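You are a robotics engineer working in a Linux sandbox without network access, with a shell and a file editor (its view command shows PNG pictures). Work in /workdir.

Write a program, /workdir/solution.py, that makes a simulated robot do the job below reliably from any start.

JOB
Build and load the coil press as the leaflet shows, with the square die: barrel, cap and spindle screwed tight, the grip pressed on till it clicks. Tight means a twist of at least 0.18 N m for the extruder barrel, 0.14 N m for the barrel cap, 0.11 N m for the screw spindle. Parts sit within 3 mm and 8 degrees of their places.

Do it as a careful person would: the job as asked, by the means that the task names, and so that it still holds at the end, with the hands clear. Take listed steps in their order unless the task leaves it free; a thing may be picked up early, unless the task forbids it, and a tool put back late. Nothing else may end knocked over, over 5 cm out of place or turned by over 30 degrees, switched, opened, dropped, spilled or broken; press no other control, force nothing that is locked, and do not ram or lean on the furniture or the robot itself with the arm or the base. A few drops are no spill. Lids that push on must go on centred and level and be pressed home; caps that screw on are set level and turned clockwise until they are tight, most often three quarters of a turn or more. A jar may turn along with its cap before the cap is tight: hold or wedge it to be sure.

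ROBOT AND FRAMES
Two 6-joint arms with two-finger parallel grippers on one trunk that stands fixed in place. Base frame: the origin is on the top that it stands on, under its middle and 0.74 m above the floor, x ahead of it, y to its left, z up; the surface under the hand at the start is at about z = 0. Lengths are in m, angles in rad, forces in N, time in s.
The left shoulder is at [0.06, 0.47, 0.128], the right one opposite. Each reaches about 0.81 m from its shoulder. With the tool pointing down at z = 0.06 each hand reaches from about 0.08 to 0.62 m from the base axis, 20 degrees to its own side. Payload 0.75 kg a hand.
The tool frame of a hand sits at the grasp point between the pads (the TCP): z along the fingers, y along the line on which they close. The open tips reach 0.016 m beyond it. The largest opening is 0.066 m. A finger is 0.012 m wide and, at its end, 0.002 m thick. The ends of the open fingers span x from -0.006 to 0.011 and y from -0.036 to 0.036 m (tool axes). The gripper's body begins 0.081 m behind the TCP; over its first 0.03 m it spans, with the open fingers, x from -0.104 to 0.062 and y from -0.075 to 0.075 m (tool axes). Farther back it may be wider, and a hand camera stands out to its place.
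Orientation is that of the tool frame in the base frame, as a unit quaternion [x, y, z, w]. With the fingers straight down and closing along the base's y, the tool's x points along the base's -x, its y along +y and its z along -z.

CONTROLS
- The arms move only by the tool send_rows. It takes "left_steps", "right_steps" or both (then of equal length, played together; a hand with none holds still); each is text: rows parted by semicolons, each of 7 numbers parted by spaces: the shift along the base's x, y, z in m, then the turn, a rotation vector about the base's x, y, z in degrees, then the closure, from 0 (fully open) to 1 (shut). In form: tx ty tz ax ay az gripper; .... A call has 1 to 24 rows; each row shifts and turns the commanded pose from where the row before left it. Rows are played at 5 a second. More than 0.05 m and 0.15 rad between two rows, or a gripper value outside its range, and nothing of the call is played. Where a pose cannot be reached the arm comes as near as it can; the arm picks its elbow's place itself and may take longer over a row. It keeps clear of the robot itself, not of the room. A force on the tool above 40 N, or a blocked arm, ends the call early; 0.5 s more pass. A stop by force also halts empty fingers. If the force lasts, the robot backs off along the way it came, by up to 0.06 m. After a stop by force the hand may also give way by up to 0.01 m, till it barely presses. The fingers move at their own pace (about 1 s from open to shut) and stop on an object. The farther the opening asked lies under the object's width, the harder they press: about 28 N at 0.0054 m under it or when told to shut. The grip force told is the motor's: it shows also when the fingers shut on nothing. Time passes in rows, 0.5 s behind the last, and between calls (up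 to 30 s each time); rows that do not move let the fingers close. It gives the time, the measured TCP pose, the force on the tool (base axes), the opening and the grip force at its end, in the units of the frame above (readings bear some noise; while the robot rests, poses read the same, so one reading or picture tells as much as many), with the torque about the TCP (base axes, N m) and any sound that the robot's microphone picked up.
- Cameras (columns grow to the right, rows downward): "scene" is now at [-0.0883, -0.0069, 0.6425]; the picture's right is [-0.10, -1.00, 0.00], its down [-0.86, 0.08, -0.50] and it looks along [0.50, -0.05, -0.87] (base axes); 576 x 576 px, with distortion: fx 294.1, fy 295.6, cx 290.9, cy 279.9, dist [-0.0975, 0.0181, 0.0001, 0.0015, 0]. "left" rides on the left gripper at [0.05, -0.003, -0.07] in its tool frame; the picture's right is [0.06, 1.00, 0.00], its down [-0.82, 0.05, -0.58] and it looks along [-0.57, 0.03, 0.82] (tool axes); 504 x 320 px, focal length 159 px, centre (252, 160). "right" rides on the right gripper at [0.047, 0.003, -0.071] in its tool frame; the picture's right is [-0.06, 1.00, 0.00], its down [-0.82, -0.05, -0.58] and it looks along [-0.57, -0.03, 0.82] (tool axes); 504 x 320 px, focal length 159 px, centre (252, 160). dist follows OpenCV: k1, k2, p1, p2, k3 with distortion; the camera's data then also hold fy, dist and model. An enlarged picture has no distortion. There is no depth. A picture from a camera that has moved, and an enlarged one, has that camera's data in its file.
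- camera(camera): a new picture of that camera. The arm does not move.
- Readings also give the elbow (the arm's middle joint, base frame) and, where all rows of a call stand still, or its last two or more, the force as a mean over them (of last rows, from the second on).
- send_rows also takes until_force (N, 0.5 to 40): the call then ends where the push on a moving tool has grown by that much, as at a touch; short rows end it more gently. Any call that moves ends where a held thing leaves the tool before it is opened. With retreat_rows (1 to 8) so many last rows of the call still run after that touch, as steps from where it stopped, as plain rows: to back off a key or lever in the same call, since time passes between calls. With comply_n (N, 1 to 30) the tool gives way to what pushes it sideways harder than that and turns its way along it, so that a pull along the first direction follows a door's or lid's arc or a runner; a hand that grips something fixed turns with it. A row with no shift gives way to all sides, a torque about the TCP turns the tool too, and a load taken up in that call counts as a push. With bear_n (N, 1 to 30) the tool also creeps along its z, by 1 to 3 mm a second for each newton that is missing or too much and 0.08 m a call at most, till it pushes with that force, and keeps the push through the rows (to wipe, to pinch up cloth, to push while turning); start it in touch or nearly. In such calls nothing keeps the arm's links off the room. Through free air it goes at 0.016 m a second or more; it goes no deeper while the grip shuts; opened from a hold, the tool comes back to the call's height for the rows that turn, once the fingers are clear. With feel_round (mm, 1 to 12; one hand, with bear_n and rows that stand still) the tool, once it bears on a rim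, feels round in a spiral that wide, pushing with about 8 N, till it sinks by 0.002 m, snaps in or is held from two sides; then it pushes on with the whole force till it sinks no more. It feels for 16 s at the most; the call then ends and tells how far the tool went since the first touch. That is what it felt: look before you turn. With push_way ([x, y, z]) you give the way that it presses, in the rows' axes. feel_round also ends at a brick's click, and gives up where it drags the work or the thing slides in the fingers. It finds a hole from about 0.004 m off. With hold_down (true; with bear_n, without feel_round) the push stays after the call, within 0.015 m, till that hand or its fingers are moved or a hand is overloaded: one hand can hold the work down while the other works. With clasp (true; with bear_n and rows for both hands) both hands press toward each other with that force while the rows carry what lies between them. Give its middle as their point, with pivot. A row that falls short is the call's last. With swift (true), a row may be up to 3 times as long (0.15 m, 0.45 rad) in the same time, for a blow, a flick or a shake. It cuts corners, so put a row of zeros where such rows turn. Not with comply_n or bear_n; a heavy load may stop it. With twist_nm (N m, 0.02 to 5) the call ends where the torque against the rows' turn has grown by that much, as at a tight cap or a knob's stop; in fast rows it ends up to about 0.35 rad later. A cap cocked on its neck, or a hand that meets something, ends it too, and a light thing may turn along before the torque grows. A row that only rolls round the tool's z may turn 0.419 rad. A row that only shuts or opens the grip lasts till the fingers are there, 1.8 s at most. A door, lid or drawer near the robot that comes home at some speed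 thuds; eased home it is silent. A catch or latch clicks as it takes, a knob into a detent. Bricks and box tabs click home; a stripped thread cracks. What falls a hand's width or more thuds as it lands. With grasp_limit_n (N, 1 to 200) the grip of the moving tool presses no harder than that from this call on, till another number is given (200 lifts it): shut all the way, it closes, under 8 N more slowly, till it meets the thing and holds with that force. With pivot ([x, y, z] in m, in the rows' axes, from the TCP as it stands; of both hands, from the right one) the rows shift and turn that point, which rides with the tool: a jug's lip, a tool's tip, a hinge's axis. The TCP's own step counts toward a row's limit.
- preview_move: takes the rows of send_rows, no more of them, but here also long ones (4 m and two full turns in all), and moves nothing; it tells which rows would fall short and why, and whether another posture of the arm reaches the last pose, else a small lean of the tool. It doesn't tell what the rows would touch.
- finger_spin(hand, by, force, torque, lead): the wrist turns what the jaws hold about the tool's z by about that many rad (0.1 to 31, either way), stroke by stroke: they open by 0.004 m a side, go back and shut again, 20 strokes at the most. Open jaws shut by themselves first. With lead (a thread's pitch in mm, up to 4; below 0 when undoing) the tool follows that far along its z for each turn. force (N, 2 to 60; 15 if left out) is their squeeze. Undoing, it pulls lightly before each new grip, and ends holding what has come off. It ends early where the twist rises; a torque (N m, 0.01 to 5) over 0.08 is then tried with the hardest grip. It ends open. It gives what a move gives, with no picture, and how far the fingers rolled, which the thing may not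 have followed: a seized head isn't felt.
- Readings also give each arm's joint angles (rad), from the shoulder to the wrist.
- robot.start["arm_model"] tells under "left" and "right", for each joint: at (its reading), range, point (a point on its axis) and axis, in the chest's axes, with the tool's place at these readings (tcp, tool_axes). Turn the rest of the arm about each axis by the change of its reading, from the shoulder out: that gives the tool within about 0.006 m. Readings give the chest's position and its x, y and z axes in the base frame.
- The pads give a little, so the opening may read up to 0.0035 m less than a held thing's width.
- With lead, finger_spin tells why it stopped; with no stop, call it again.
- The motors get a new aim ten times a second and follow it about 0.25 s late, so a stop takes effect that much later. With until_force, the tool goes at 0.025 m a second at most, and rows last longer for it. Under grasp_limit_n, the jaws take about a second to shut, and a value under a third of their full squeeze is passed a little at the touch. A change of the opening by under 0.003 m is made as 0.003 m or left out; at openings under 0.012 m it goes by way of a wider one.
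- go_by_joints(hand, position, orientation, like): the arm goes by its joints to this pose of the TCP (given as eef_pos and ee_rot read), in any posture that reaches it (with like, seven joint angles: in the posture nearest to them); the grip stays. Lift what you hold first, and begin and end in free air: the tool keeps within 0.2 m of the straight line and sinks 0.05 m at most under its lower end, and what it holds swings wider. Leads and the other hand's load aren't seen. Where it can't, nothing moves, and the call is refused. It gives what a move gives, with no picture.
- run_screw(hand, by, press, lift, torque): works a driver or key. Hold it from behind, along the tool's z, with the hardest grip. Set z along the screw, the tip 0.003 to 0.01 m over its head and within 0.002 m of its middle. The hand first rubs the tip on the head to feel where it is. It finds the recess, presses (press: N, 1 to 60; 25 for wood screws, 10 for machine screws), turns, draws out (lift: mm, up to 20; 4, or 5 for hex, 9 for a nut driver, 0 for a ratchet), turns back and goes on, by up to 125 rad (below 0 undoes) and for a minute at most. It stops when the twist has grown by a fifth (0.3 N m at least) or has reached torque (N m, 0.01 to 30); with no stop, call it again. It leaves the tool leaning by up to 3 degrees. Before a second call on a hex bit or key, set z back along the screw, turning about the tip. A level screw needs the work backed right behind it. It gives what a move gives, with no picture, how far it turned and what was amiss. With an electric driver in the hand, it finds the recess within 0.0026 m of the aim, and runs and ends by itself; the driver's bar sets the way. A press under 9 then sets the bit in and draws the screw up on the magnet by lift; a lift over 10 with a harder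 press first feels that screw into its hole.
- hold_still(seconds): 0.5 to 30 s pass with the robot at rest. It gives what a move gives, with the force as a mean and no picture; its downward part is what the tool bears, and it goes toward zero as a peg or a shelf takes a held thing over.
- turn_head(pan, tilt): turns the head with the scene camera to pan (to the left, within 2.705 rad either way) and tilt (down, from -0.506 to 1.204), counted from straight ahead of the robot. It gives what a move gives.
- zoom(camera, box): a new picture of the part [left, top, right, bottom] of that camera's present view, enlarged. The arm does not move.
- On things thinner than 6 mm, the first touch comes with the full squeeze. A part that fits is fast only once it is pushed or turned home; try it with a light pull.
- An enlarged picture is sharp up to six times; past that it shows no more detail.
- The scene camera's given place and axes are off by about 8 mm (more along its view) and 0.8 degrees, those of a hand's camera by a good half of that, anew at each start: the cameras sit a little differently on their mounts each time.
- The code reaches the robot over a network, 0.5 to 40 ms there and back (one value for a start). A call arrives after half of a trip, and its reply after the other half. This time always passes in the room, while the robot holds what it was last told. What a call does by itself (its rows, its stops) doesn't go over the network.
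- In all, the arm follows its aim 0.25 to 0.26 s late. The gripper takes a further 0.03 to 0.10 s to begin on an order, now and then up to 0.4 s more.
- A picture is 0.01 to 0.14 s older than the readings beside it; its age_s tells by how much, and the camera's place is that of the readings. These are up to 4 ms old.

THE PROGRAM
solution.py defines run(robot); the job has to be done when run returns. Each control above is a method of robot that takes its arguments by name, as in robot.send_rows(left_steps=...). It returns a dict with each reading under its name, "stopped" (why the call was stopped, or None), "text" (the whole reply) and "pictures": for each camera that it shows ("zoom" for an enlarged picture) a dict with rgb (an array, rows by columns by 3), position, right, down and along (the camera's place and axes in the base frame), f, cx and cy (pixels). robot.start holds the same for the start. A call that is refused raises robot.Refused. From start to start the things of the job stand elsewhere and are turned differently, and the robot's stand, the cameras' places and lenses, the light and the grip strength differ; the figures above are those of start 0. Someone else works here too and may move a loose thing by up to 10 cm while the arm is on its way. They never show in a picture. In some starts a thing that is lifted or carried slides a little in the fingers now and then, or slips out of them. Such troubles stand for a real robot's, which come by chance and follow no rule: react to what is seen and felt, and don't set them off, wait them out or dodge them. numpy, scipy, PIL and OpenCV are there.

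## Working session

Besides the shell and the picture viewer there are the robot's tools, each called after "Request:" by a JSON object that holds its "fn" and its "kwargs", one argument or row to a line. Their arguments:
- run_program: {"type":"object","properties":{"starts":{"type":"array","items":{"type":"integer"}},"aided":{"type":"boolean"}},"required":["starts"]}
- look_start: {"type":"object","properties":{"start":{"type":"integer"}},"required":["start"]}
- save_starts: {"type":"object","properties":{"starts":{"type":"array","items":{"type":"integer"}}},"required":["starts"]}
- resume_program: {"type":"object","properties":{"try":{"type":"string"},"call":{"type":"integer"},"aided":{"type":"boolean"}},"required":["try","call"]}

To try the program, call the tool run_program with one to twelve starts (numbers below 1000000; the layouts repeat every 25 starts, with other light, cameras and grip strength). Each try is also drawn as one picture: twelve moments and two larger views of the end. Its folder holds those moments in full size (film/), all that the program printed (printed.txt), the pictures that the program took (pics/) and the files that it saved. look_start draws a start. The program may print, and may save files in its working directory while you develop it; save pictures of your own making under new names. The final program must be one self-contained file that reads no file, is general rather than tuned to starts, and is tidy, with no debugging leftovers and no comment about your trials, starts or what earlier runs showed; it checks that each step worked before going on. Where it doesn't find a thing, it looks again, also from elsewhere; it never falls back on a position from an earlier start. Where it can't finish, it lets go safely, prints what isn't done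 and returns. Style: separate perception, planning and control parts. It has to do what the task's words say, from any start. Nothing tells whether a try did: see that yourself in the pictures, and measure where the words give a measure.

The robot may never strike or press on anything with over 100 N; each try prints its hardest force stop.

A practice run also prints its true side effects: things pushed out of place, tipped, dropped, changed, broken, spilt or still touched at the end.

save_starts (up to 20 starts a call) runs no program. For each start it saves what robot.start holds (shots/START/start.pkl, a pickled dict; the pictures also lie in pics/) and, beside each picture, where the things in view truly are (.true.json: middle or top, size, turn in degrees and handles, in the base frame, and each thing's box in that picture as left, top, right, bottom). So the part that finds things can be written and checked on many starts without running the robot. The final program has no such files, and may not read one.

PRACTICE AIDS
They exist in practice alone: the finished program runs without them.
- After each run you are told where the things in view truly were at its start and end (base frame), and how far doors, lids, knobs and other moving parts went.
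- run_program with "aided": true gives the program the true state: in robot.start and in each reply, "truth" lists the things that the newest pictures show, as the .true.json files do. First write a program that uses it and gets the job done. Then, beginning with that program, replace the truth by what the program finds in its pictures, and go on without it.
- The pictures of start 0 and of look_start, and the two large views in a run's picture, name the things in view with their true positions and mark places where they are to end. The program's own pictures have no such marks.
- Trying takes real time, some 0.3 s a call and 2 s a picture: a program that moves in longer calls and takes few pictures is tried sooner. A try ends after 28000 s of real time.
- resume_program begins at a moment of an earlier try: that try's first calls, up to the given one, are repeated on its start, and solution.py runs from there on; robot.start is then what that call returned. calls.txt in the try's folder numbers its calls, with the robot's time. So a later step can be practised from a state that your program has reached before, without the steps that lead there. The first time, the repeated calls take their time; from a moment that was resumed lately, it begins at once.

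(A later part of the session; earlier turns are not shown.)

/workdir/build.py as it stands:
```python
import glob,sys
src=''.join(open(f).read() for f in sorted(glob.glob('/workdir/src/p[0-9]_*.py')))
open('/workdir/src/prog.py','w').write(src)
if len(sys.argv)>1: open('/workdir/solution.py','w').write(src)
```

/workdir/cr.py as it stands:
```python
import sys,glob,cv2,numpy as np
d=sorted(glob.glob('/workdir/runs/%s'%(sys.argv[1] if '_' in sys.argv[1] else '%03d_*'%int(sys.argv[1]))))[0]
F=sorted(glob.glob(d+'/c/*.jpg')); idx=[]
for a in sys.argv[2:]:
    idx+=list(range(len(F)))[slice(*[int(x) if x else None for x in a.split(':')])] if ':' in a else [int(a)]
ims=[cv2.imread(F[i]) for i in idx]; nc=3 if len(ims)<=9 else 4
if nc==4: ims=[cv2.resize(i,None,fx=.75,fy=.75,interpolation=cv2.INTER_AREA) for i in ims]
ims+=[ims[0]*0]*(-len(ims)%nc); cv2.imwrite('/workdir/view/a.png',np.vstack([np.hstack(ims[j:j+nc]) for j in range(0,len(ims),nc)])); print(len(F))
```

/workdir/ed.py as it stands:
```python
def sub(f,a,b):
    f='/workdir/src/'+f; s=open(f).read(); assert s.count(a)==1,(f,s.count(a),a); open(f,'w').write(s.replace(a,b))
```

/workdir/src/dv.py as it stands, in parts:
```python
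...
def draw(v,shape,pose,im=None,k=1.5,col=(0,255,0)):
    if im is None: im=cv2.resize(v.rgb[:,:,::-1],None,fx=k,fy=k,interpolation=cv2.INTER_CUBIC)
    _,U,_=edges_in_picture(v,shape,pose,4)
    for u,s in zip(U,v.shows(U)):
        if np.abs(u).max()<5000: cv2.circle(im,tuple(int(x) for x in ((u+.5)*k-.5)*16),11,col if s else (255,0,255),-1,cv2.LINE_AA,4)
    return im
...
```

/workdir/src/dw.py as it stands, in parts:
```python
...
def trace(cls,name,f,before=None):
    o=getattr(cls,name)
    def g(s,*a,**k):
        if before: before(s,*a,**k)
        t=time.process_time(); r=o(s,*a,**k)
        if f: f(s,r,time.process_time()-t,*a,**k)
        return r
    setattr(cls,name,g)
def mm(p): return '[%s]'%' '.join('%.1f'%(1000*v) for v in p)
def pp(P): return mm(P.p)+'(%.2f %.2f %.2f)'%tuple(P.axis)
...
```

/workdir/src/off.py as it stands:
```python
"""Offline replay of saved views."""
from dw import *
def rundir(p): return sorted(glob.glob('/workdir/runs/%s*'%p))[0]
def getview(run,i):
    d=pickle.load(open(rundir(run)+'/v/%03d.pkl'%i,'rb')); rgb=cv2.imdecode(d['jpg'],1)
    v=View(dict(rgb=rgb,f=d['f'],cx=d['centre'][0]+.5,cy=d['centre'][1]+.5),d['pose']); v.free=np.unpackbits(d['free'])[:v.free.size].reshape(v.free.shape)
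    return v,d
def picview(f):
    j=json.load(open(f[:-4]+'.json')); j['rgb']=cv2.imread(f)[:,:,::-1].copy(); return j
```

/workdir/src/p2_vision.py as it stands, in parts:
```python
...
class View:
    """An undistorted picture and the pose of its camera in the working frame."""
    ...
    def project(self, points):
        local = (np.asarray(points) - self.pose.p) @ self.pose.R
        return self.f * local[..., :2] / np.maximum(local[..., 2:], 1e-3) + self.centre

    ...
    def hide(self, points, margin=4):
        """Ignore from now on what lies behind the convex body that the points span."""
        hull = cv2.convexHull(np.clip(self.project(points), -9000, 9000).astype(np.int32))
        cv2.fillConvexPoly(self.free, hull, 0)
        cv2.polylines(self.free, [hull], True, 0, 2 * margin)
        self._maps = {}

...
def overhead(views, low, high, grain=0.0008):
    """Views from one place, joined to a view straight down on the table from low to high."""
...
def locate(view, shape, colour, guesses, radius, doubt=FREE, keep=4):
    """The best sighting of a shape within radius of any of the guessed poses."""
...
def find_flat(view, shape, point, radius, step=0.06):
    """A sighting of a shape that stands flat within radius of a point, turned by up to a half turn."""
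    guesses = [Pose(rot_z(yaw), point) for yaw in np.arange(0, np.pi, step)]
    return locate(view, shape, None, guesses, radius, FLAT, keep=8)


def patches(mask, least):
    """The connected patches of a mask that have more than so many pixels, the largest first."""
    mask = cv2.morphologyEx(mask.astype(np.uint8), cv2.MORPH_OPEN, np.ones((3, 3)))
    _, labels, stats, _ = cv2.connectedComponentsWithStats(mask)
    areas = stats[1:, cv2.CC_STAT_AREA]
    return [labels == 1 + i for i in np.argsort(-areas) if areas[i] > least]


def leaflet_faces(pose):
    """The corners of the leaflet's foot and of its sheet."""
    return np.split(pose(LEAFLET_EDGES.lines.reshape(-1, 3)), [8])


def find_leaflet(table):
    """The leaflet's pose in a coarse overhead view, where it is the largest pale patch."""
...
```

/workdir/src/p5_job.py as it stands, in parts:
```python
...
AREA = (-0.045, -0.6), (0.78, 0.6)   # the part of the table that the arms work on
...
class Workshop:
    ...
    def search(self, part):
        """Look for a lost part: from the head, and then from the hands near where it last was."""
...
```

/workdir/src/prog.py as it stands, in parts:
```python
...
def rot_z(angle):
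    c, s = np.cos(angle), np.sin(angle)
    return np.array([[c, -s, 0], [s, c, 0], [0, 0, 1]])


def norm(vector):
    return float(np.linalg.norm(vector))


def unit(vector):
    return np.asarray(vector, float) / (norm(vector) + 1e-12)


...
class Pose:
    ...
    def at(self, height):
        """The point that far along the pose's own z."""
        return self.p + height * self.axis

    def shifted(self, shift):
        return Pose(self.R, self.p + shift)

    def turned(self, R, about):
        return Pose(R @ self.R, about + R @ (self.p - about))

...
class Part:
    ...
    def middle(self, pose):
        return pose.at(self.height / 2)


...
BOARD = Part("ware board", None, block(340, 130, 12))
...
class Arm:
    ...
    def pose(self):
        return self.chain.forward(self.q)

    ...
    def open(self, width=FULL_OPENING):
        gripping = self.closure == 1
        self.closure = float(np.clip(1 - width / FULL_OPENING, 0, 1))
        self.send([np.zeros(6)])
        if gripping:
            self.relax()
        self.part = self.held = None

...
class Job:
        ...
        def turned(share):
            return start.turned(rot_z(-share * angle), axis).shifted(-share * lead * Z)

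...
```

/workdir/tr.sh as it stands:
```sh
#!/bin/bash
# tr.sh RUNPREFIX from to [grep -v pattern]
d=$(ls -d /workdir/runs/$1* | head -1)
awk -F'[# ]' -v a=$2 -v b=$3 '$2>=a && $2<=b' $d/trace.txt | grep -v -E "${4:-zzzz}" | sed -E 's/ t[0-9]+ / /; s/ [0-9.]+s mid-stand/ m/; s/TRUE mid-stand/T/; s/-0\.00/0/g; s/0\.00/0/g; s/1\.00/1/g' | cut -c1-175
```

```bash
cd /workdir; ./tr.sh 049_start108 103 160 'place |delivery|held'
```

```text
#103  c20 r sealing ring [167.3 -17.0 62.3](0.03 0 1) e0.80 c1 s0.84 d [-1.1 -0.4 0.6] m [-1.1 -0.4 53.0] T [-1.0 0.0 53.0] y-140 t0
#103   on press [-0.4 1.1 50.6](0 -0.03 1) yaw 0
#103 >> The sealing ring is in place.
#103 checkpoint 1 call 103
#103 ===== square die wall 284
#111  c21 l square die [116.8 203.1 15.4](-0.01 0.07 1) e0.69 c0.99 s0.69 d [-1.1 1.5 -3.5] m [-51.8 220.0 8.1] T [-50.0 220.0 11.0] y-90 t0
#111 PICK l square die cost 0.1 lean 0 tool [-0.  0. -1.] -> [168.5 -16.6 79.8](0 0 1)
#114  c22 l square die [116.7 204.4 17.6](0 -0.01 1) e0.67 c1 s0.67 d [0.0 1.0 2.2] m [-51.7 221.0 10.4] T [-50.0 220.0 11.0] y-90 t0
#117 shut 200 op 35.3 F 32
#119  c23 l square die [116.8 204.1 59.6](0.01 0.01 1) e0.75 c1 s0.70 d [0.2 0.2 0.4] m [-51.6 220.7 52.3] T [-50.0 220.0 52.0] y-90 t0
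#123  c24 l stand [168.5 -16.7 11.5](0 0 1) e0.64 c1 s0.59 d [-0.1 -0.0 -0.3] 0.3s
#123 >> Trouble: the left arm has no free way.
#124  c25 l square die [145.7 -56.2 96.6](-0.02 0 1) e0.81 c1 s0.73 d [0.0 -0.1 -0.2] m [-22.7 -39.6 89.6] T [-23.0 -39.0 90.0] y-180 t1
#127  c26 l stand [168.0 -16.1 11.7](0 0 1) e0.70 c1 s0.64 d [-0.3 0.5 0.3] 0.3s
#129  c27 l square die [166.6 -15.7 96.3](0 0 1) e0.67 c1 s0.56 d [0.0 -0.0 0.1] m [-1.5 0.5 89.1] T [-1.0 1.0 89.0] y-91 t1
#129 LEAD l square die lean 0 stretch 0.88 [0.0 0.0]
#130     foot [0.2 2.8 77.0] aim [-0.4 2.5 78.0] tilt 0.15 F [-5 22 -4]
#131     foot [0.2 2.0 67.9] aim [-0.4 2.5 68.0] tilt 0.15 F [ 2 -6 10]
#132     foot [0.2 -0.7 68.0] aim [0.4 -2.5 67.0] tilt 0.16 F [-7 30 -1]
#133     foot [0.3 -0.9 67.2] aim [0.2 -1.0 60.0] tilt 0 F [  3 -16  10]
#133 led in [0.3 -0.9 67.2] tilt 0 F [  3. -16.  10.] op 35.3
#134  c28 l square die [168.3 -17.0 79.2](0 0.01 1) e0.69 c1 s0.59 d [0.0 0.2 0.3] m [0.3 -0.7 72.0] T [0.0 -1.0 72.0] y-94 t0
#134   on press [-0.7 -0.3 67.5](0.01 0 1) yaw -88
#134 >> The square die stayed on the rim.
#136  c29 l square die [169.5 -18.7 102.0](0 0 1) e0.67 c1 s0.57 d [-0.0 0.0 -0.1] m [1.5 -2.4 94.8] T [2.0 -2.0 95.0] y-94 t0
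#138  c30 l stand [167.7 -16.2 11.2](0 0 1) e0.70 c1 s0.68 d [-0.2 -0.0 -0.5] 0.3s
#140  c31 l square die [168.3 -18.6 103.2](0 0.01 1) e0.68 c1 s0.58 d [-0.0 0.0 0.1] m [0.3 -2.2 96.5] T [0.0 -2.0 96.0] y-94 t1
#140 LEAD l square die lean 0 stretch 0.87 [2.0 0.0]
#141     foot [0.0 3.4 74.5] aim [-0.1 0.5 78.0] tilt 0.17 F [-6 26 -7]
#142     foot [-0.2 1.1 76.6] aim [-0.1 0.5 77.5] tilt 0.16 F [-6 23 -6]
#143     foot [-0.3 -0.2 68.4] aim [-0.1 0.5 68.0] tilt 0.15 F [  4 -20  16]
#144     foot [0.3 -0.5 68.6] aim [0.8 -4.4 67.0] tilt 0.16 F [-8 36  0]
#145     foot [0.4 -0.8 67.9] aim [0.5 -3.0 60.0] tilt 0 F [  4 -11  11]
#145 led in [0.4 -0.8 67.9] tilt 0 F [  4. -11.  11.] op 35.3
#146  c32 l square die [168.4 -17.0 79.4](0.01 -0.01 1) e0.70 c1 s0.65 d [0.1 0.2 0.4] m [0.5 -0.7 72.7] T [0.0 -1.0 72.0] y-93 t1
#146   on press [-0.6 -0.4 68.2](-0.01 -0.01 1) yaw -96
#146 >> The square die stayed on the rim.
#148  c33 l square die [168.2 -18.7 101.4](0.01 -0.02 1) e0.69 c1 s0.58 d [0.0 0.0 0.0] m [0.3 -2.4 94.7] T [0.0 -3.0 94.0] y-93 t1
#150  c34 l stand [167.8 -16.6 11.8](0 0 1) e0.67 c1 s0.61 d [-0.1 -0.3 0.6] 0.3s
#152  c35 l square die [165.1 -16.6 99.5](0 0 1) e0.67 c1 s0.55 d [-0.0 -0.0 -0.0] m [-2.7 0.1 92.2] T [-3.0 0.0 92.0] y-94 t0
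#152 LEAD l square die lean 1 stretch 0.87 [-2.0 0.0]
#153     foot [-0.8 3.9 76.6] aim [-0.7 4.4 78.0] tilt 0.15 F [-6 25 -6]
#154     foot [-0.6 3.9 67.9] aim [-0.7 4.4 68.0] tilt 0.15 F [  5 -19  16]
#155     foot [0.2 0.6 68.0] aim [0.1 -0.5 67.0] tilt 0.15 F [-5 24 -1]
#156     foot [0.0 -0.2 67.4] aim [-0.2 1.0 60.0] tilt 0.01 F [  6 -18   9]
#156 led in [0.0 -0.2 67.4] tilt 0.01 F [  6. -18.   9.] op 35.3
#157  c36 l square die [167.9 -16.8 79.4](-0.01 0.01 1) e0.70 c1 s0.57 d [0.0 0.1 0.3] m [0.1 -0.0 72.1] T [0.0 -1.0 72.0] y-94 t1
#157   on press [-0.1 -0.1 67.6](0.01 0.01 1) yaw -89
#157 >> The square die stayed on the rim.
#159  c37 l square die [169.1 -17.0 101.0](0 0 1) e0.68 c1 s0.55 d [0.0 0.0 0.0] m [1.3 -0.4 93.7] T [1.0 -1.0 94.0] y-94 t1
```

```bash
cd /workdir; for r in 049_start103 049_start108 047_start0 047_start3; do grep -A12 "PICK . square" runs/$r/trace.txt | grep -E "picked|shut" | cut -c1-100; done; python cr.py 049_start108 22 23 27 28; cp view/a.png view/b.png;  python cr.py 049_start103 27 30 59; python -c "
import cv2,numpy as np
cv2.imwrite('view/a.png',np.vstack([cv2.imread('view/b.png'),cv2.imread('view/a.png')]))"
```

```text
#126 t275 shut 200 op 36.0 F 33
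#128 t276 picked held [8.6 -0.5 18.8](-0.52 0.01 -0.85) op 0.036
#217 t394 shut 200 op 35.9 F 33
#219 t395 picked held [8.2 -0.6 19.5](-0.52 0.01 -0.85) op 0.0359
#117 t332 shut 200 op 35.3 F 32
#119 t333 picked held [3.3 -0.1 18.3](0.00 0.01 -1.00) op 0.0353
#202 t462 shut 200 op 35.7 F 31
#204 t464 picked held [5.3 0.1 19.1](-0.26 0.00 -0.97) op 0.0357
#276 t569 shut 200 op 35.7 F 31
#278 t571 picked held [4.2 0.1 19.4](-0.26 0.00 -0.97) op 0.0357
#360 t705 shut 200 op 35.3 F 31
#362 t706 picked held [5.4 -0.1 20.6](-0.25 0.00 -0.97) op 0.0353
#106 t255 shut 200 op 35.9 F 28
#108 t256 picked held [8.3 -0.2 18.6](-0.54 -0.00 -0.84) op 0.0359
#108 t257 shut 200 op 35.7 F 33
#110 t259 picked held [7.6 -0.0 19.6](-0.53 0.00 -0.85) op 0.0357
151
97
```

View /workdir/view/a.png

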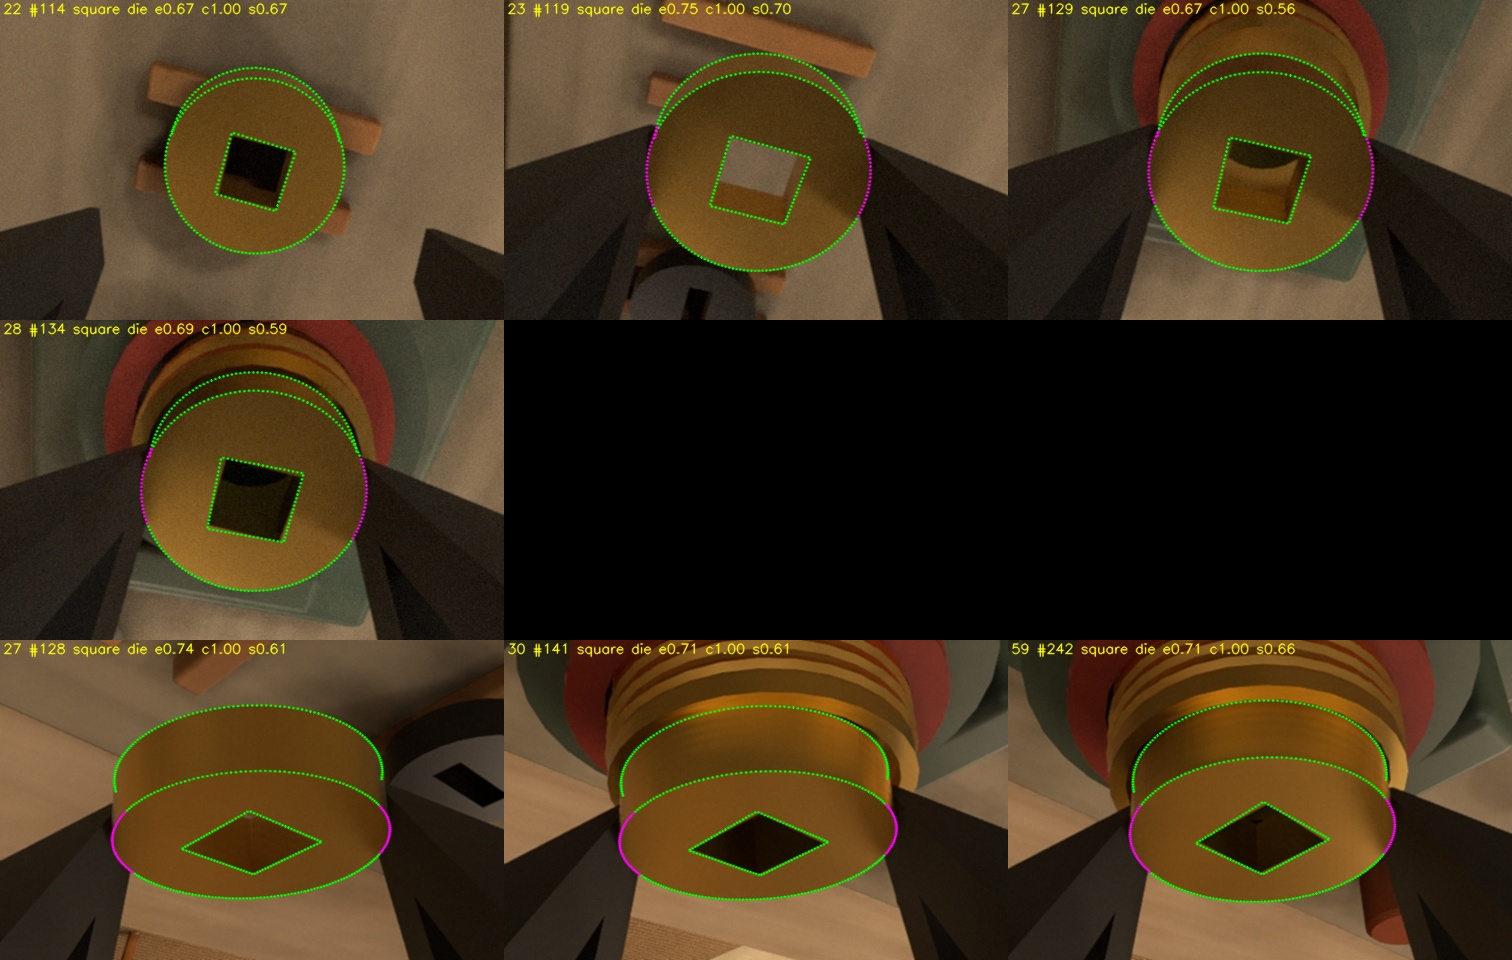

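```bash
cd /workdir; ./tr.sh 049_start103 455 500 'place |delivery'; python cr.py 049_start103 $(awk -F'[# ]+' '$2>=470 && $2<=500 && $4 ~ /^c[0-9]/ {print substr($4,2)}' runs/049_start103/trace.txt | tail -9)
```

```text
#455  c85 l ta clay plug [405.6 -55.0 66.4](0.01 0.02 1) e0.71 c1 s0.63 d [-0.0 0.2 -0.1] m [-126.6 15.3 65.1] T [-126.0 18.0 66.0] y145 t1
#455 held [13.5 0.1 22.6](-0.65 0 -0.76) op 0.0309
#465  c86 r ta clay plug [402.9 -60.1 11.3](0 0.01 1) e0.80 c0.98 s0.77 d [-1.1 -0.1 -0.8] m [-129.4 10.2 10.0] T [-129.0 12.0 12.0] y145 t0
#465 PICK r terracotta clay plug cost 0.9 lean 40 tool [ 0.    0.64 -0.77] -> [532.2 -70.1 163.3](0 0 1)
#469  c87 r ta clay plug [403.6 -56.9 12.5](-0.01 -0.02 1) e0.81 c1 s0.81 d [0.7 2.9 1.2] m [-128.7 13.0 11.2] T [-129.0 12.0 12.0] y145 t0
#471 shut 5 op 30.9 F 7
#473  c88 r ta clay plug [404.5 -55.4 55.1](-0.01 -0.02 1) e0.83 c1 s0.65 d [0.8 -0.7 -0.1] m [-127.8 14.5 53.8] T [-128.0 15.0 55.0] y146 t0
#473 held [10.8 -0.6 22.3](-0.62 0.01 -0.78) op 0.0309
#473 picked held [10.8 -0.6 22.3](-0.62 0.01 -0.78) op 0.0309
#475  c89 r stand [534.5 -70.3 12.3](0 0 1) e0.67 c1 s0.58 d [2.2 -0.2 -1.0] 0.4s
#477  c90 r ta clay plug [533.8 -70.4 181.9](0.01 0 1) e0.74 c1 s0.62 d [-0.1 -0.1 -0.1] m [-0.5 0.1 181.7] T [2.0 1.0 182.0] y96 t1
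#477 held [11.0 -0.5 22.3](-0.62 0 -0.78) op 0.0309
#477 LEAD r terracotta clay plug lean 39 stretch 0.89 [0.0 0.0]
#478     foot [-1.4 -1.1 159.6] aim [-1.9 -1.6 160.0] tilt 0.20 F [-21 -18 -10]
#479     foot [-3.5 -2.0 144.6] aim [-1.9 -1.6 150.0] tilt 0.22 F [21 18  9]
#480     foot [0.2 0.8 146.1] aim [1.9 1.6 149.0] tilt 0.22 F [-24 -22  -7]
#481     foot [0.8 1.0 145.4] aim [0.8 0.6 143.0] tilt 0 F [20 16  7]
#481 led in [0.8 1.0 145.4] tilt 0 F [20. 16.  7.] op 30.9
#482  c91 r ta clay plug [530.9 -73.0 159.1](0.09 0.08 0.99) e0.48 c1 s0.37 d [-3.2 -2.6 1.3] m [-2.4 -1.6 158.7] T [0.0 0.0 158.0] y97 t10
#482   on press [-2.7 3.4 146.8](0.08 -0.09 0.99) yaw -137
#488  c92 r ta clay plug [536.1 -73.4 91.8](0.05 -0.07 1) e0.09 c1 s0.08 d [2.4 -3.8 5.4] m [2.4 -3.8 91.4] T [1.0 1.0 153.0] y98 t20
#488   on press [-2.9 -1.9 79.5](-0.07 -0.06 1) yaw -0
#489  c93 r ta clay plug [529.9 -72.9 154.8](0.27 0.22 0.94) e0.73 c1 s0.69 d [-1.2 0.2 -8.2] m [-1.2 0.2 153.8] T [1.0 1.0 153.0] y98 t20
#489   on press [-2.6 4.4 142.5](0.23 -0.26 0.94) yaw -90
#489 >> The terracotta clay plug is not in its seat.
#492  c94 r ta clay plug [529.2 -73.1 152.6](0.26 0.23 0.94) e0.73 c1 s0.74 d [-0.8 0.1 -2.2] m [-2.0 0.2 151.6] T [1.0 1.0 153.0] y98 t20
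#492   ferry right 8.4 s cost inf
#498  c95 l ta clay plug [562.1 -69.2 34.7](-0.26 -0.29 0.92) e0.35 c0.12 s0.12 d [-25.1 -20.9 15.6] m [24.7 -2.2 33.5] T [1.0 1.0 153.0] y98 t20
#500  c96 l ta clay plug [569.3 -64.6 30.3](-0.20 -0.44 0.88) e0.33 c0.11 s0.10 d [-17.3 -18.2 10.7] m [32.6 0.6 28.5] T [1.0 1.0 153.0] y98 t20
#500 >> Trouble: the terracotta clay plug is not where it was seen.
#500 SEARCH terracotta clay plug
97
```

View /workdir/view/a.png

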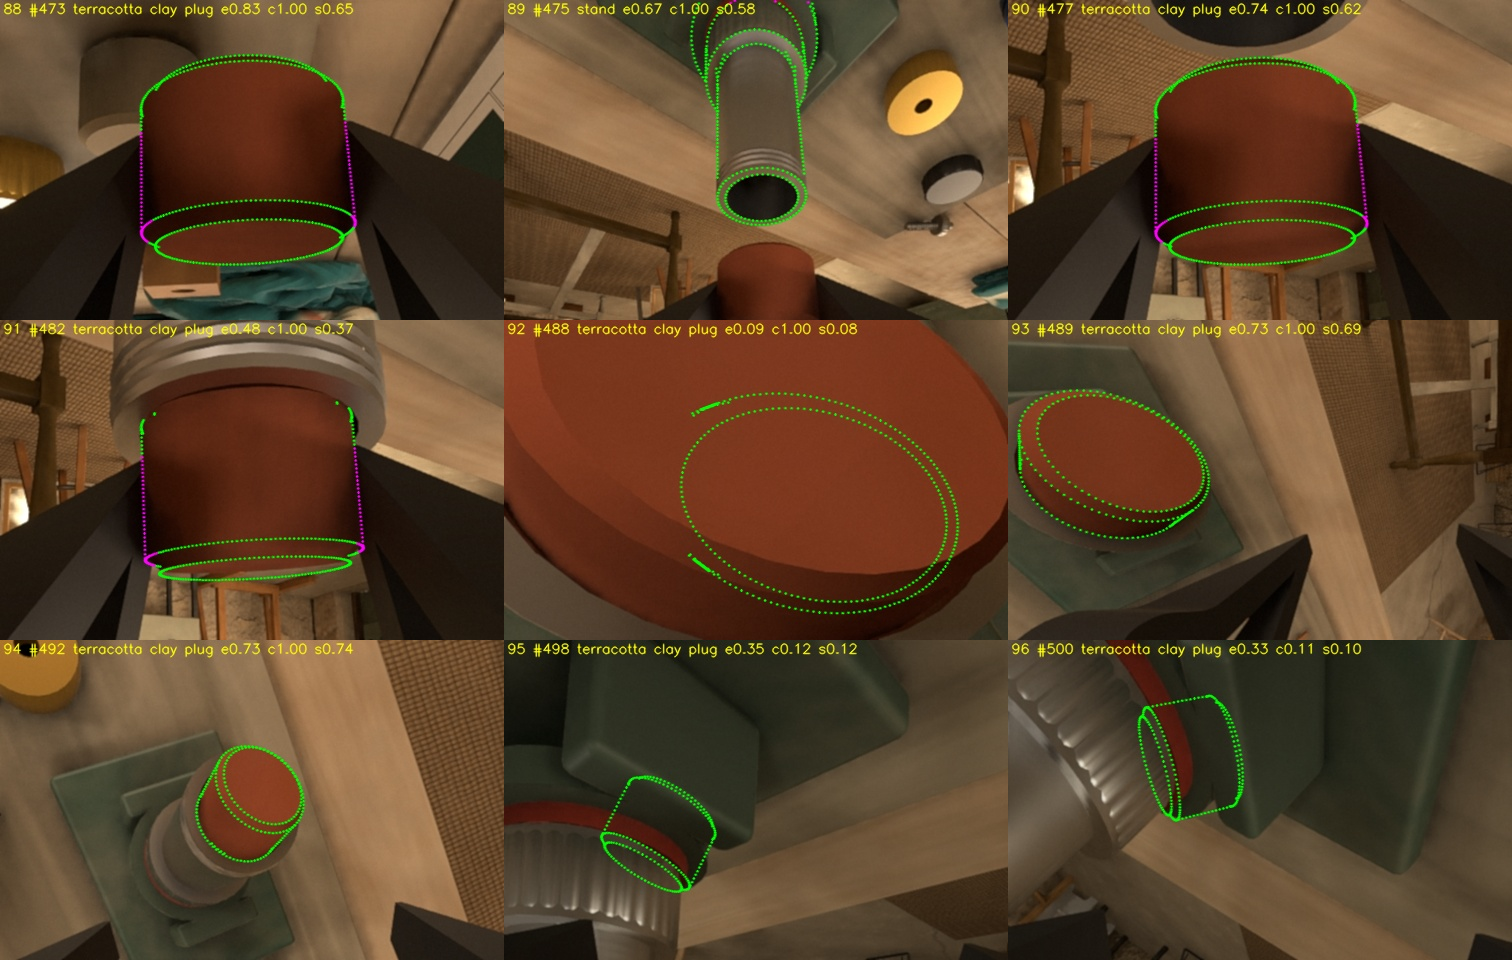

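```bash
cd /workdir; ./tr.sh 049_start108 400 590 'place |delivery|held|foot|on press' | cut -c1-150 | awk 'NR<16 || /stroke/ || /c[0-9]+ /' | head -70
```

```text
#407  c108 l ruder barrel [-20.6 262.2 25.9](0.83 0.56 0.05) e0.62 c0.99 s0.60 d [-3.4 -2.7 6.1] m [-149.5 307.1 16.4] T [-148.0 307.0 17.0] y123 t86
#407 PICK l extruder barrel cost 1.9 lean 64 tool [-0.41 -0.09 -0.91] -> [168.1 -18.2 79.9](0 0 1)
#411  c109 l ruder barrel [-20.6 261.9 26.6](0.82 0.57 0.06) e0.62 c1 s0.61 d [-0.3 0.0 1.1] m [-149.7 307.1 17.5] T [-148.0 307.0 17.0] y123 t86
#414 shut 200 op 41.0 F 31
#416  c110 l ruder barrel [-19.5 263.7 67.0](0.82 0.57 0.07) e0.69 c1 s0.68 d [0.6 -0.1 0.0] m [-148.7 308.9 58.4] T [-147.0 308.0 58.0] y123 t86
#420  c111 l stand [169.7 -15.1 10.0](0 -0.01 1) e0.72 c1 s0.52 d [1.6 2.9 -1.9] 0.3s
#422  c112 l ruder barrel [168.9 -16.0 96.5](0 0.01 1) e0.68 c1 s0.66 d [0.2 0.4 0.1] m [-0.9 -0.4 134.0] T [-1.0 0.0 132.0] y-31 t1
#422 LEAD l extruder barrel lean 63 stretch 0.56 [0.0 0.0]
#428 led in [-2.3 -2.3 65.1] tilt 0.01 F [-13.  16.   6.] op 40.3
#429  c113 l ruder barrel [168.0 -17.2 75.2](0 -0.01 1) e0.75 c1 s0.73 d [-0.1 -0.2 0.2] m [-1.8 -2.4 112.7] T [0.0 0.0 110.0] y-79 t0
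#439  c114 r ruder barrel [168.3 -18.3 74.3](0 0 1) e0.73 c1 s0.70 d [-1.6 -3.0 -0.9] m [-1.6 -3.0 111.8] T [0.0 0.0 110.0] y-79 t0
#446 stroke 86 deg N20 Mz 0.05 0.13 op 40.3 F17
#452 stroke 86 deg N20 Mz 0.07 0.12 op 40.3 F18
#458 stroke 86 deg N20 Mz 0.03 0.12 op 40.3 F17
#466 stroke 86 deg N20 Mz 0.05 0.10 op 40.3 F17
#467  c115 r ruder barrel [168.1 -18.1 71.3](0 0 1) e0.75 c1 s0.74 d [-0.8 -0.9 -0.2] m [-0.8 -0.9 108.8] T [0.0 0.0 107.0] y-74 t0
#473 stroke 86 deg N20 Mz 0.06 0.13 op 40.7 F17
#479 stroke 86 deg N20 Mz 0.06 0.09 op 40.7 F17
#485 stroke 86 deg N20 Mz 0.04 0.10 op 40.3 F17
#491 stroke 86 deg N20 Mz 0.04 0.09 op 40.3 F16
#492  c116 r ruder barrel [168.3 -17.8 68.1](0 0 1) e0.73 c1 s0.68 d [-0.0 -0.1 -0.3] m [-0.0 -0.1 105.6] T [0.0 0.0 104.0] y-73 t0
#499 stroke 86 deg N20 Mz 0.06 0.11 op 40.3 F16
#505 stroke 86 deg N20 Mz 0.37 0.53 op 40.3 F17
#513 stroke 86 deg N20 Mz 0.05 0.52 op 40.3 F17
#519 stroke 86 deg N20 Mz 0.11 0.04 op 40.3 F18
#520  c117 r ruder barrel [167.8 -17.1 67.0](0 0 1) e0.74 c1 s0.66 d [-0.6 0.7 1.8] m [-0.6 0.7 104.5] T [0.0 0.0 102.0] y136 t0
#528 stroke 86 deg N20 Mz 0.17 0.06 op 41.0 F16
#534 stroke 86 deg N20 Mz 0.42 0.49 op 40.3 F18
#541 stroke 86 deg N20 Mz 0.40 0.41 op 40.3 F19
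#542  c118 r ruder barrel [166.0 -13.2 67.1](0 0 1) e0.71 c1 s0.59 d [-1.9 4.3 2.2] m [-1.9 4.3 104.6] T [0.0 0.0 102.0] y131 t0
#549 stroke 86 deg N20 Mz 0.34 0.36 op 40.7 F18
#555 stroke 86 deg N20 Mz 0.36 0.42 op 40.7 F18
#562 stroke 86 deg N20 Mz 0.39 0.34 op 40.7 F18
#563  c119 r ruder barrel [166.0 -12.7 67.0](0 0 1) e0.72 c1 s0.60 d [-0.8 2.1 2.1] m [-0.8 2.1 104.6] T [0.0 0.0 102.0] y129 t0
#570 stroke 86 deg N20 Mz 0.28 0.26 op 41.0 F19
#577 stroke 86 deg N20 Mz 0.52 0.35 op 41.4 F19
#583 stroke 86 deg N20 Mz 0.53 0.35 op 41.4 F19
#584  c120 r ruder barrel [165.9 -12.5 67.1](0 0 1) e0.71 c1 s0.59 d [-0.5 1.2 2.2] m [-0.5 1.2 104.6] T [0.0 0.0 102.0] y127 t0
#589  c121 r ruder barrel [165.8 -11.8 66.9](0 0 1) e0.73 c0.92 s0.67 d [0.1 0.5 -0.2] m [-0.1 0.9 104.4] T [0.0 0.0 102.0] y127 t0
```

```bash
cd /workdir; ./tr.sh 049_start115 0 20 | cut -c1-150; ./tr.sh 049_start103 249 440 'place |delivery|held|foot|on press' | cut -c1-150 | grep -E "stroke|>>|LEAD|led" | cut -c1-70 | head -40
```

```text
#18   place ware board [511.0 -81.1 0.0](0 0 1) yaw 89
#18   place leaflet [225.2 -89.0 0.5](0 0 1) yaw 88
#18   place stand [609.9 143.9 12.0](0 0 1) yaw 172
#18   place barrel cap [442.7 116.9 10.5](0.01 0 1) yaw 0
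#18   place sealing ring [488.5 -351.5 20.1](0 0 1) yaw -0
#18   place extruder piston [440.3 -6.8 12.8](0.01 0 1) yaw -0
#18   place square die [577.7 -301.6 19.3](0.02 0 1) yaw -1
#18   place strap die [578.8 -231.6 19.0](0.02 -0.01 1) yaw 0
#18   place wooden block [439.9 200.9 11.4](0 0 1) yaw -1
#18   place white clay plug [653.8 28.1 2.3](-0.01 0 1) yaw 0
#18   place black hand grip [581.8 270.6 2.0](-0.02 0.28 0.96) yaw 0
#18   place extruder barrel [389.6 -208.5 40.3](0.37 -0.93 -0.08) yaw 23
#18   place screw spindle [446.0 146.3 9.4](-0.62 0.78 0.11) yaw 33
#18   place round die [576.6 -371.6 19.7](0.01 -0.01 1) yaw 0
#18   place terracotta clay plug [345.0 54.6 12.3](1 -0.06 0) yaw -21
#18 survey 43.4s
#18 >> Trouble: the right hand's views of the stand do not agree.
#254 >> Trouble: the extruder barrel is not where it was seen.
#269 >> Trouble: the extruder barrel does not lie as it was seen.
#311 LEAD r extruder barrel lean 56 stretch 0.89 [0.0 0.0]
#317 led in [-0.4 -1.7 62.1] tilt 0.01 F [-10. -13.   2.] op 40.1
#330 stroke 69 deg N20 Mz 0.07 0.30 op 41.7 F19
#336 stroke 69 deg N20 Mz 0.13 0.30 op 40.3 F18
#342 stroke 69 deg N20 Mz 0.08 0.31 op 41.1 F18
#348 stroke 69 deg N20 Mz 0.14 0.34 op 41.7 F18
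#356 stroke 69 deg N20 Mz 0.16 0.36 op 40.3 F17
#362 stroke 69 deg N20 Mz 0.12 0.35 op 41.5 F19
#368 stroke 69 deg N20 Mz 0.18 0.32 op 41.5 F18
#374 stroke 69 deg N20 Mz 0.13 0.34 op 40.8 F17
#381 stroke 69 deg N20 Mz 0.12 0.31 op 40.3 F19
#387 stroke 69 deg N20 Mz 0.15 0.30 op 40.5 F19
#393 stroke 69 deg N20 Mz 0.14 0.33 op 41.5 F18
#400 stroke 69 deg N20 Mz 0.17 0.33 op 41.5 F18
#406 stroke 69 deg N20 Mz 0.22 0.51 op 41.7 F19
#413 stroke 69 deg N20 Mz 0.28 0.51 op 41.7 F19
#419 stroke 69 deg N20 Mz 0.37 0.50 op 41.7 F21
#428 stroke 69 deg N24 Mz 0.30 0.52 op 41.7 F20
#434 stroke 69 deg N24 Mz 0.19 0.51 op 41.7 F20
#435 >> The extruder barrel stopped turning under a twist of 0.17 N m.
#437 >> The extruder barrel is in place.
```

```bash
cd /workdir; ls runs/049_start103/pics | head -30 | tr '\n' ' '; head -30 runs/049_start103/calls.txt | cut -c1-100; cat > exp/m1.py <<'EOF'
import sys; sys.path.insert(0,'/workdir/src')
from off import *
def tiles(run,skip=0):
    d=rundir(run); F=sorted(glob.glob(d+'/pics/*.png')); 
    i=[k for k,f in enumerate(F) if f.endswith('scene.png') and k+1<len(F) and 'zoom' in F[k+1]][skip]
    scene=View(picview(F[i])); return scene,[View(picview(f),scene.pose) for f in F[i+1:i+7]]
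if __name__=='__main__':
    scene,views=tiles('049_start103')
    coarse, fine = overhead(views, *AREA, 0.003), overhead(views, *AREA)
    leaflet = find_leaflet(coarse)
    for table, face in product((coarse, fine), leaflet_faces(leaflet) if leaflet else ()): table.hide(face, 3)
    board = find_flat(coarse, BOARD.shape, [*np.mean(AREA, axis=0), 0], 0.33); print(pp(board.pose),board.edges)
    b2 = locate(fine, BOARD.shape, None, [board.pose], 0.005); print(pp(b2.pose),b2.edges)
    im=fine.rgb[:,:,::-1].copy(); draw(fine,BOARD.shape,b2.pose,im,1); cv2.imwrite('view/a.png',cv2.resize(im,None,fx=.8,fy=.8,interpolation=cv2.INTER_AREA))
EOF
python exp/m1.py
```

```text
000_left.json 000_left.png 000_right.json 000_right.png 000_scene.json 000_scene.png 002_scene.json 002_scene.png 009_zoom.json 009_zoom.png 010_zoom.json 010_zoom.png 011_zoom.json 011_zoom.png 012_zoom.json 012_zoom.png 013_zoom.json 013_zoom.png 014_zoom.json 014_zoom.png 017_scene.json 017_scene.png 018_zoom.json 018_zoom.png 019_zoom.json 019_zoom.png 020_zoom.json 020_zoom.png 021_zoom.json 021_zoom.png 1 1.9 s turn_head
2 1.9 s camera
3 7.2 s send_rows
4 11.2 s send_rows
5 16.6 s send_rows
6 19.4 s send_rows
7 19.4 s zoom
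8 19.4 s zoom
9 19.4 s zoom
10 19.5 s zoom
11 19.5 s zoom
12 19.5 s zoom
13 23.7 s turn_head
14 23.7 s camera
15 23.7 s zoom
16 23.8 s zoom
17 23.8 s zoom
18 23.8 s zoom
19 23.9 s zoom
20 23.9 s zoom
21 28.2 s turn_head
22 28.2 s camera
23 28.3 s zoom
24 28.3 s zoom
25 28.3 s zoom
26 28.4 s zoom
27 28.4 s zoom
28 28.4 s zoom
29 32.2 s zoom
30 32.2 s zoom
[542.4 -53.5 -0.5](-0.00 0.00 1.00) 0.43431866556817134
[544.2 -58.4 -1.9](-0.02 -0.03 1.00) 0.309268844722855
```

View /workdir/view/a.png

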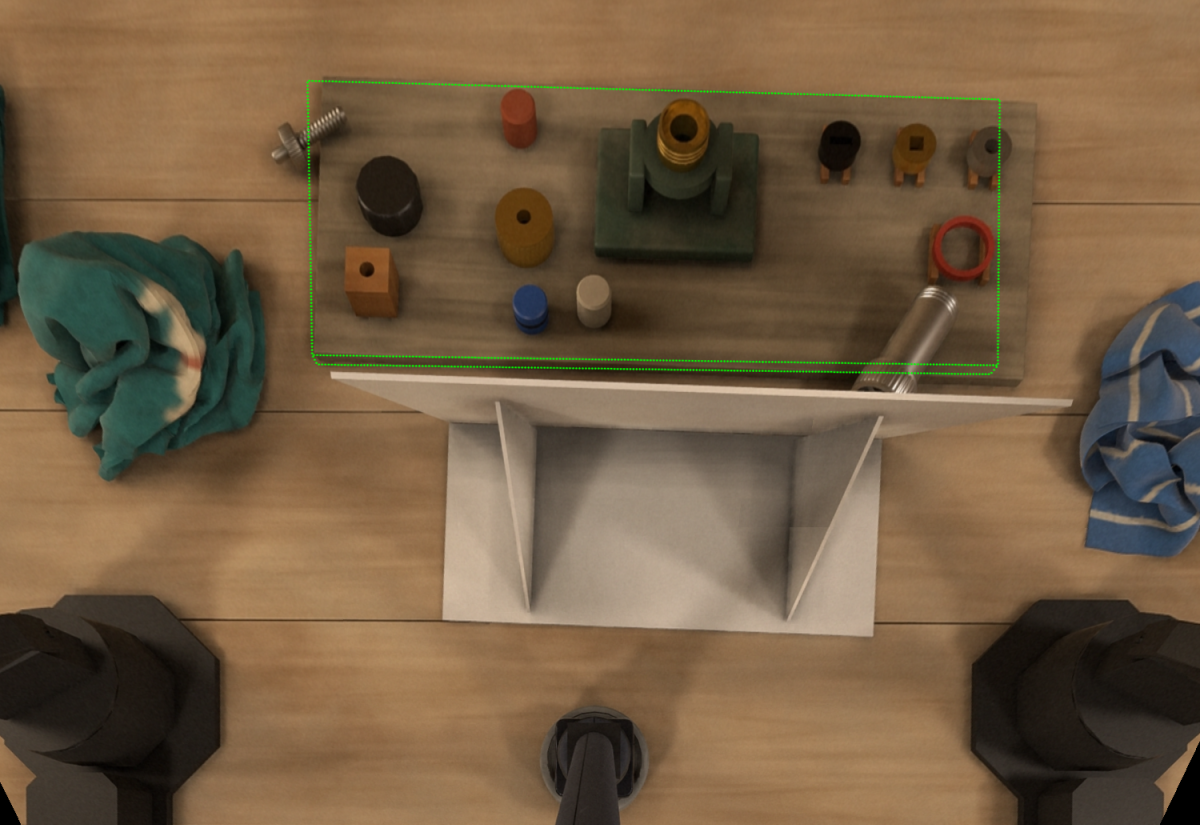

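```bash
cd /workdir; cat > /tmp/e.py <<'EOF'
from ed import sub
sub('p2_vision.py','''def patches(mask, least):''','''def find_board(coarse, fine, point):
    """The board in overhead views, whose scale is off by as much as the camera's height is."""
    rough = find_flat(coarse, BOARD.shape, point, 0.33).pose
    guesses = [rough.turned(rot_z(yaw), rough.p).shifted(share * (coarse.pose.p - rough.p))
               for share in np.arange(-0.075, 0.076, 0.0125) for yaw in (-0.03, 0, 0.03)]
    rough = locate(coarse, BOARD.shape, None, guesses, 0.06).pose
    return locate(fine, BOARD.shape, None, [rough], 0.005)


def patches(mask, least):''')
sub('p5_job.py','''        board = find_flat(coarse, BOARD.shape, [*np.mean(AREA, axis=0), 0], 0.33)
        board = locate(fine, BOARD.shape, None, [board.pose], 0.005)
''','''        board = find_board(coarse, fine, [*np.mean(AREA, axis=0), 0])
''')
EOF
python /tmp/e.py; python build.py; cat > exp/m2.py <<'EOF'
import sys; sys.path.insert(0,'/workdir/exp')
from m1 import *
for run in ['049_start%d'%s for s in (100,101,103,108,110,115)]+['047_start0','047_start3']:
    scene,views=tiles(run); t=time.time()
    coarse, fine = overhead(views, *AREA, 0.003), overhead(views, *AREA)
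    leaflet = find_leaflet(coarse)
    for table, face in product((coarse, fine), leaflet_faces(leaflet) if leaflet else ()): table.hide(face, 3)
    b=find_board(coarse,fine,[*np.mean(AREA, axis=0), 0]); print(run,pp(b.pose),np.round(b.pose.axis,3),'%.2f %.1fs'%(b.edges,time.time()-t))
EOF
python exp/m2.py
cat > exp/m3.py <<'EOF'
import sys,re; sys.path.insert(0,'/workdir/src')
from off import *
def pairs(run):
    L=[l for l in open(rundir(run)+'/trace.txt') if re.search(r'  c\d+ ',l)]
    for a,b in zip(L,L[1:]):
        if ' stand [' in a and 'TRUE' in b and ' stand [' not in b:
            T=np.array([float(x) for x in re.search(r'TRUE mid-stand \[(.*?)\]',b).group(1).split()])/1000
            if norm(T[:2])<.012: yield int(re.search(r' c(\d+) ',a).group(1)),int(re.search(r' c(\d+) ',b).group(1)),T
if __name__=='__main__':
  for run in ['049_start%d'%s for s in (100,101,103,108,110)]+['047_start0','047_start3','048_start0']:
    last=None;n=0
    for i,j,T in pairs(run):
        v,d=getview(run,i); w,e=getview(run,j); part=e['part']; n=n+1 if part is last else 0; last=part
        if n>1: continue
        mid=part.middle(e['result'].pose); rad=unit((mid-w.pose.p)*[1,1,0]); B=np.array([rad,np.cross(Z,rad),Z])
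        def err(P): return B@(mid-(P.at(part.entry)-part.entry*Z)-T)
        free=locate(v,d['shape'],None,[d['result'].pose],0,np.array([.02,.02,.02,.03,.03,.2]))
        print(run[-3:],i,part.name[-9:],'dist %.0f elev %.0f'%(1000*norm(v.pose.p-mid*[1,1,0]-part.entry*Z-.012*Z),np.degrees(np.arcsin(unit(v.pose.p-mid*[1,1,0]-part.entry*Z-.012*Z)[2]))),'e%.2f'%d['result'].edges,mm(err(d['result'].pose)),'| free e%.2f'%free.edges,mm(err(free.pose)),np.round(B@free.pose.axis,3)[:2])
EOF
python exp/m3.py
```

```text
049_start100 [521.2 -60.6 -6.7](0.01 0.01 1.00) [0.01 0.01 1.  ] 0.43 1.8s
049_start101 [500.0 -89.0 -11.0](0.01 0.01 1.00) [0.01 0.01 1.  ] 0.72 2.1s
049_start103 [516.7 -66.6 24.0](-0.01 -0.00 1.00) [-0.01 -0.    1.  ] 0.60 1.7s
049_start108 [175.3 -9.8 1.5](-0.11 -0.03 0.99) [-0.11 -0.03  0.99] 0.41 1.7s
049_start110 [513.4 -82.7 -11.7](0.00 0.01 1.00) [0.   0.01 1.  ] 0.66 1.6s
049_start115 [512.7 -75.2 12.0](-0.00 0.00 1.00) [-0.  0.  1.] 0.57 1.7s
047_start0 [518.5 -79.0 -8.7](0.01 0.01 1.00) [0.01 0.01 1.  ] 0.43 1.6s
047_start3 [494.5 -58.5 -4.7](0.01 0.00 1.00) [0.01 0.   1.  ] 0.61 1.6s
100 17 ling ring dist 111 elev 36 e0.69 [-0.4 -0.1 0.4] | free e0.69 [-0.4 -0.1 0.4] [-0.01 -0.01]
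101 17 ling ring dist 151 elev 44 e0.72 [-0.4 0.4 0.0] | free e0.72 [-0.4 0.4 0.0] [0. 0.]
101 21 ling ring dist 139 elev 48 e0.82 [-0.2 0.8 -0.5] | free e0.82 [-0.2 0.8 -0.5] [0. 0.]
103 17 ling ring dist 133 elev 46 e0.71 [-0.4 0.4 0.3] | free e0.72 [-0.4 0.4 0.4] [-0.01  0.01]
103 21 ling ring dist 150 elev 47 e0.66 [-0.5 -0.0 0.3] | free e0.67 [-0.5 -0.0 0.4] [-0.01  0.  ]
103 28 quare die dist 132 elev 49 e0.69 [-0.8 0.3 -0.7] | free e0.69 [-0.8 0.3 -0.6] [-0.01 -0.  ]
103 32 quare die dist 131 elev 48 e0.72 [-0.4 0.2 0.1] | free e0.73 [-0.4 0.2 0.1] [-0.01 -0.  ]
103 72 er barrel dist 169 elev 27 e0.73 [-1.6 0.1 -0.3] | free e0.76 [-1.4 0.0 -0.6] [-0.02  0.  ]
103 89 clay plug dist 159 elev 37 e0.67 [-2.5 0.8 -0.3] | free e0.66 [-0.1 0.7 -1.2] [-0.03  0.  ]
108 17 ling ring dist 114 elev 70 e0.67 [-0.2 0.1 -0.2] | free e0.67 [-0.2 0.2 -0.2] [ 0. -0.]
108 26 quare die dist 118 elev 72 e0.70 [0.3 -0.6 0.1] | free e0.70 [0.3 -0.6 0.1] [0.01 0.  ]
108 30 quare die dist 122 elev 69 e0.70 [0.3 0.2 0.5] | free e0.71 [0.3 0.2 0.5] [0.01 0.01]
108 111 er barrel dist 158 elev 23 e0.72 [0.4 0.2 2.0] | free e0.76 [0.4 0.2 2.2] [0.01 0.  ]
110 17 ling ring dist 170 elev 48 e0.75 [0.3 -0.1 -0.5] | free e0.75 [0.3 -0.1 -0.5] [0.01 0.  ]
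110 21 ling ring dist 134 elev 47 e0.78 [0.6 -0.3 0.3] | free e0.78 [0.6 -0.3 0.2] [0.01 0.  ]
rt0 17 ling ring dist 112 elev 36 e0.79 [0.7 0.2 0.8] | free e0.79 [0.7 0.2 0.7] [ 0.01 -0.  ]
rt0 24 quare die dist 111 elev 41 e0.79 [-0.6 -0.3 -0.3] | free e0.79 [-0.6 -0.3 -0.4] [0.01 0.  ]
rt0 28 quare die dist 132 elev 54 e0.75 [0.2 -0.4 0.8] | free e0.76 [0.3 -0.4 0.7] [ 0.01 -0.  ]
rt0 35 er barrel dist 150 elev 31 e0.81 [-1.1 -0.0 -0.6] | free e0.82 [-1.1 -0.0 -0.5] [ 0.01 -0.  ]
rt0 48 clay plug dist 173 elev 19 e0.72 [1.6 -1.2 1.0] | free e0.74 [0.9 -1.0 1.3] [ 0.01 -0.  ]
rt0 55 clay plug dist 85 elev -4 e0.76 [-1.5 -0.3 5.1] | free e0.78 [5.4 0.2 1.3] [-0.03 -0.  ]
rt0 59 clay plug dist 88 elev -7 e0.61 [-8.6 -0.3 8.6] | free e0.73 [-0.3 0.2 1.6] [ 0.01 -0.01]
rt0 75 er piston dist 174 elev 24 e0.75 [-0.8 0.2 -0.4] | free e0.77 [-1.2 -0.1 -0.2] [0.01 0.  ]
rt0 82 arrel cap dist 169 elev 20 e0.77 [-0.8 0.9 -0.7] | free e0.78 [-1.2 0.8 -0.6] [ 0.01 -0.  ]
rt3 17 ling ring dist 112 elev 42 e0.77 [-1.1 -0.9 0.0] | free e0.78 [-1.1 -0.9 -0.0] [0.01 0.01]
rt3 24 quare die dist 135 elev 38 e0.75 [-0.1 0.2 -0.8] | free e0.75 [-0.1 0.2 -0.8] [0.01 0.  ]
rt0 11 w spindle dist 186 elev 35 e0.94 [-3.2 0.9 0.2] | free e0.94 [-3.2 0.9 0.2] [-0.  0.]
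```

```bash
cd /workdir; cat > exp/m2.py <<'EOF'
import sys; sys.path.insert(0,'/workdir/exp')
from m1 import *
ims=[]
for run in ['049_start108','049_start100']:
    scene,views=tiles(run); t=time.time()
    coarse, fine = overhead(views, *AREA, 0.003), overhead(views, *AREA)
    leaflet = find_leaflet(coarse)
    for table, face in product((coarse, fine), leaflet_faces(leaflet) if leaflet else ()): table.hide(face, 3)
    b=find_board(coarse,fine,[*np.mean(AREA, axis=0), 0]); print(run,pp(b.pose),np.round(b.pose.axis,3),'%.2f %.1fs'%(b.edges,time.time()-t))
    im=fine.rgb[:,:,::-1].copy(); draw(fine,BOARD.shape,b.pose,im,1); x,y=fine.project(b.pose.p).astype(int); ims.append(im[y-220:y+220,x-520:x+520])
cv2.imwrite('view/a.png',np.vstack(ims))
EOF
python exp/m2.py; grep "place ware" runs/049*/trace.txt | cut -c1-100 | sort -u -t: -k1,1
```

```text
049_start108 [175.3 -9.8 1.5](-0.11 -0.03 0.99) [-0.11 -0.03  0.99] 0.41 1.8s
049_start100 [521.2 -60.6 -6.7](0.01 0.01 1.00) [0.01 0.01 1.  ] 0.43 1.6s
runs/049_start100/trace.txt:#18 t20   place ware board [515.8 -53.8 0.0](-0.00 -0.00 1.00) yaw 91
runs/049_start101/trace.txt:#18 t20   place ware board [504.8 -85.2 0.0](-0.00 -0.00 1.00) yaw 90
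runs/049_start103/trace.txt:#34 t28   place ware board [513.1 -61.6 0.0](0.00 -0.00 1.00) yaw 88
runs/049_start108/trace.txt:#18 t20   place ware board [183.1 -15.6 0.0](0.00 0.00 1.00) yaw 89
runs/049_start110/trace.txt:#18 t18   place ware board [503.2 -73.4 0.0](0.00 -0.00 1.00) yaw 90
runs/049_start115/trace.txt:#18 t20   place ware board [511.0 -81.1 0.0](0.00 0.00 1.00) yaw 89
```

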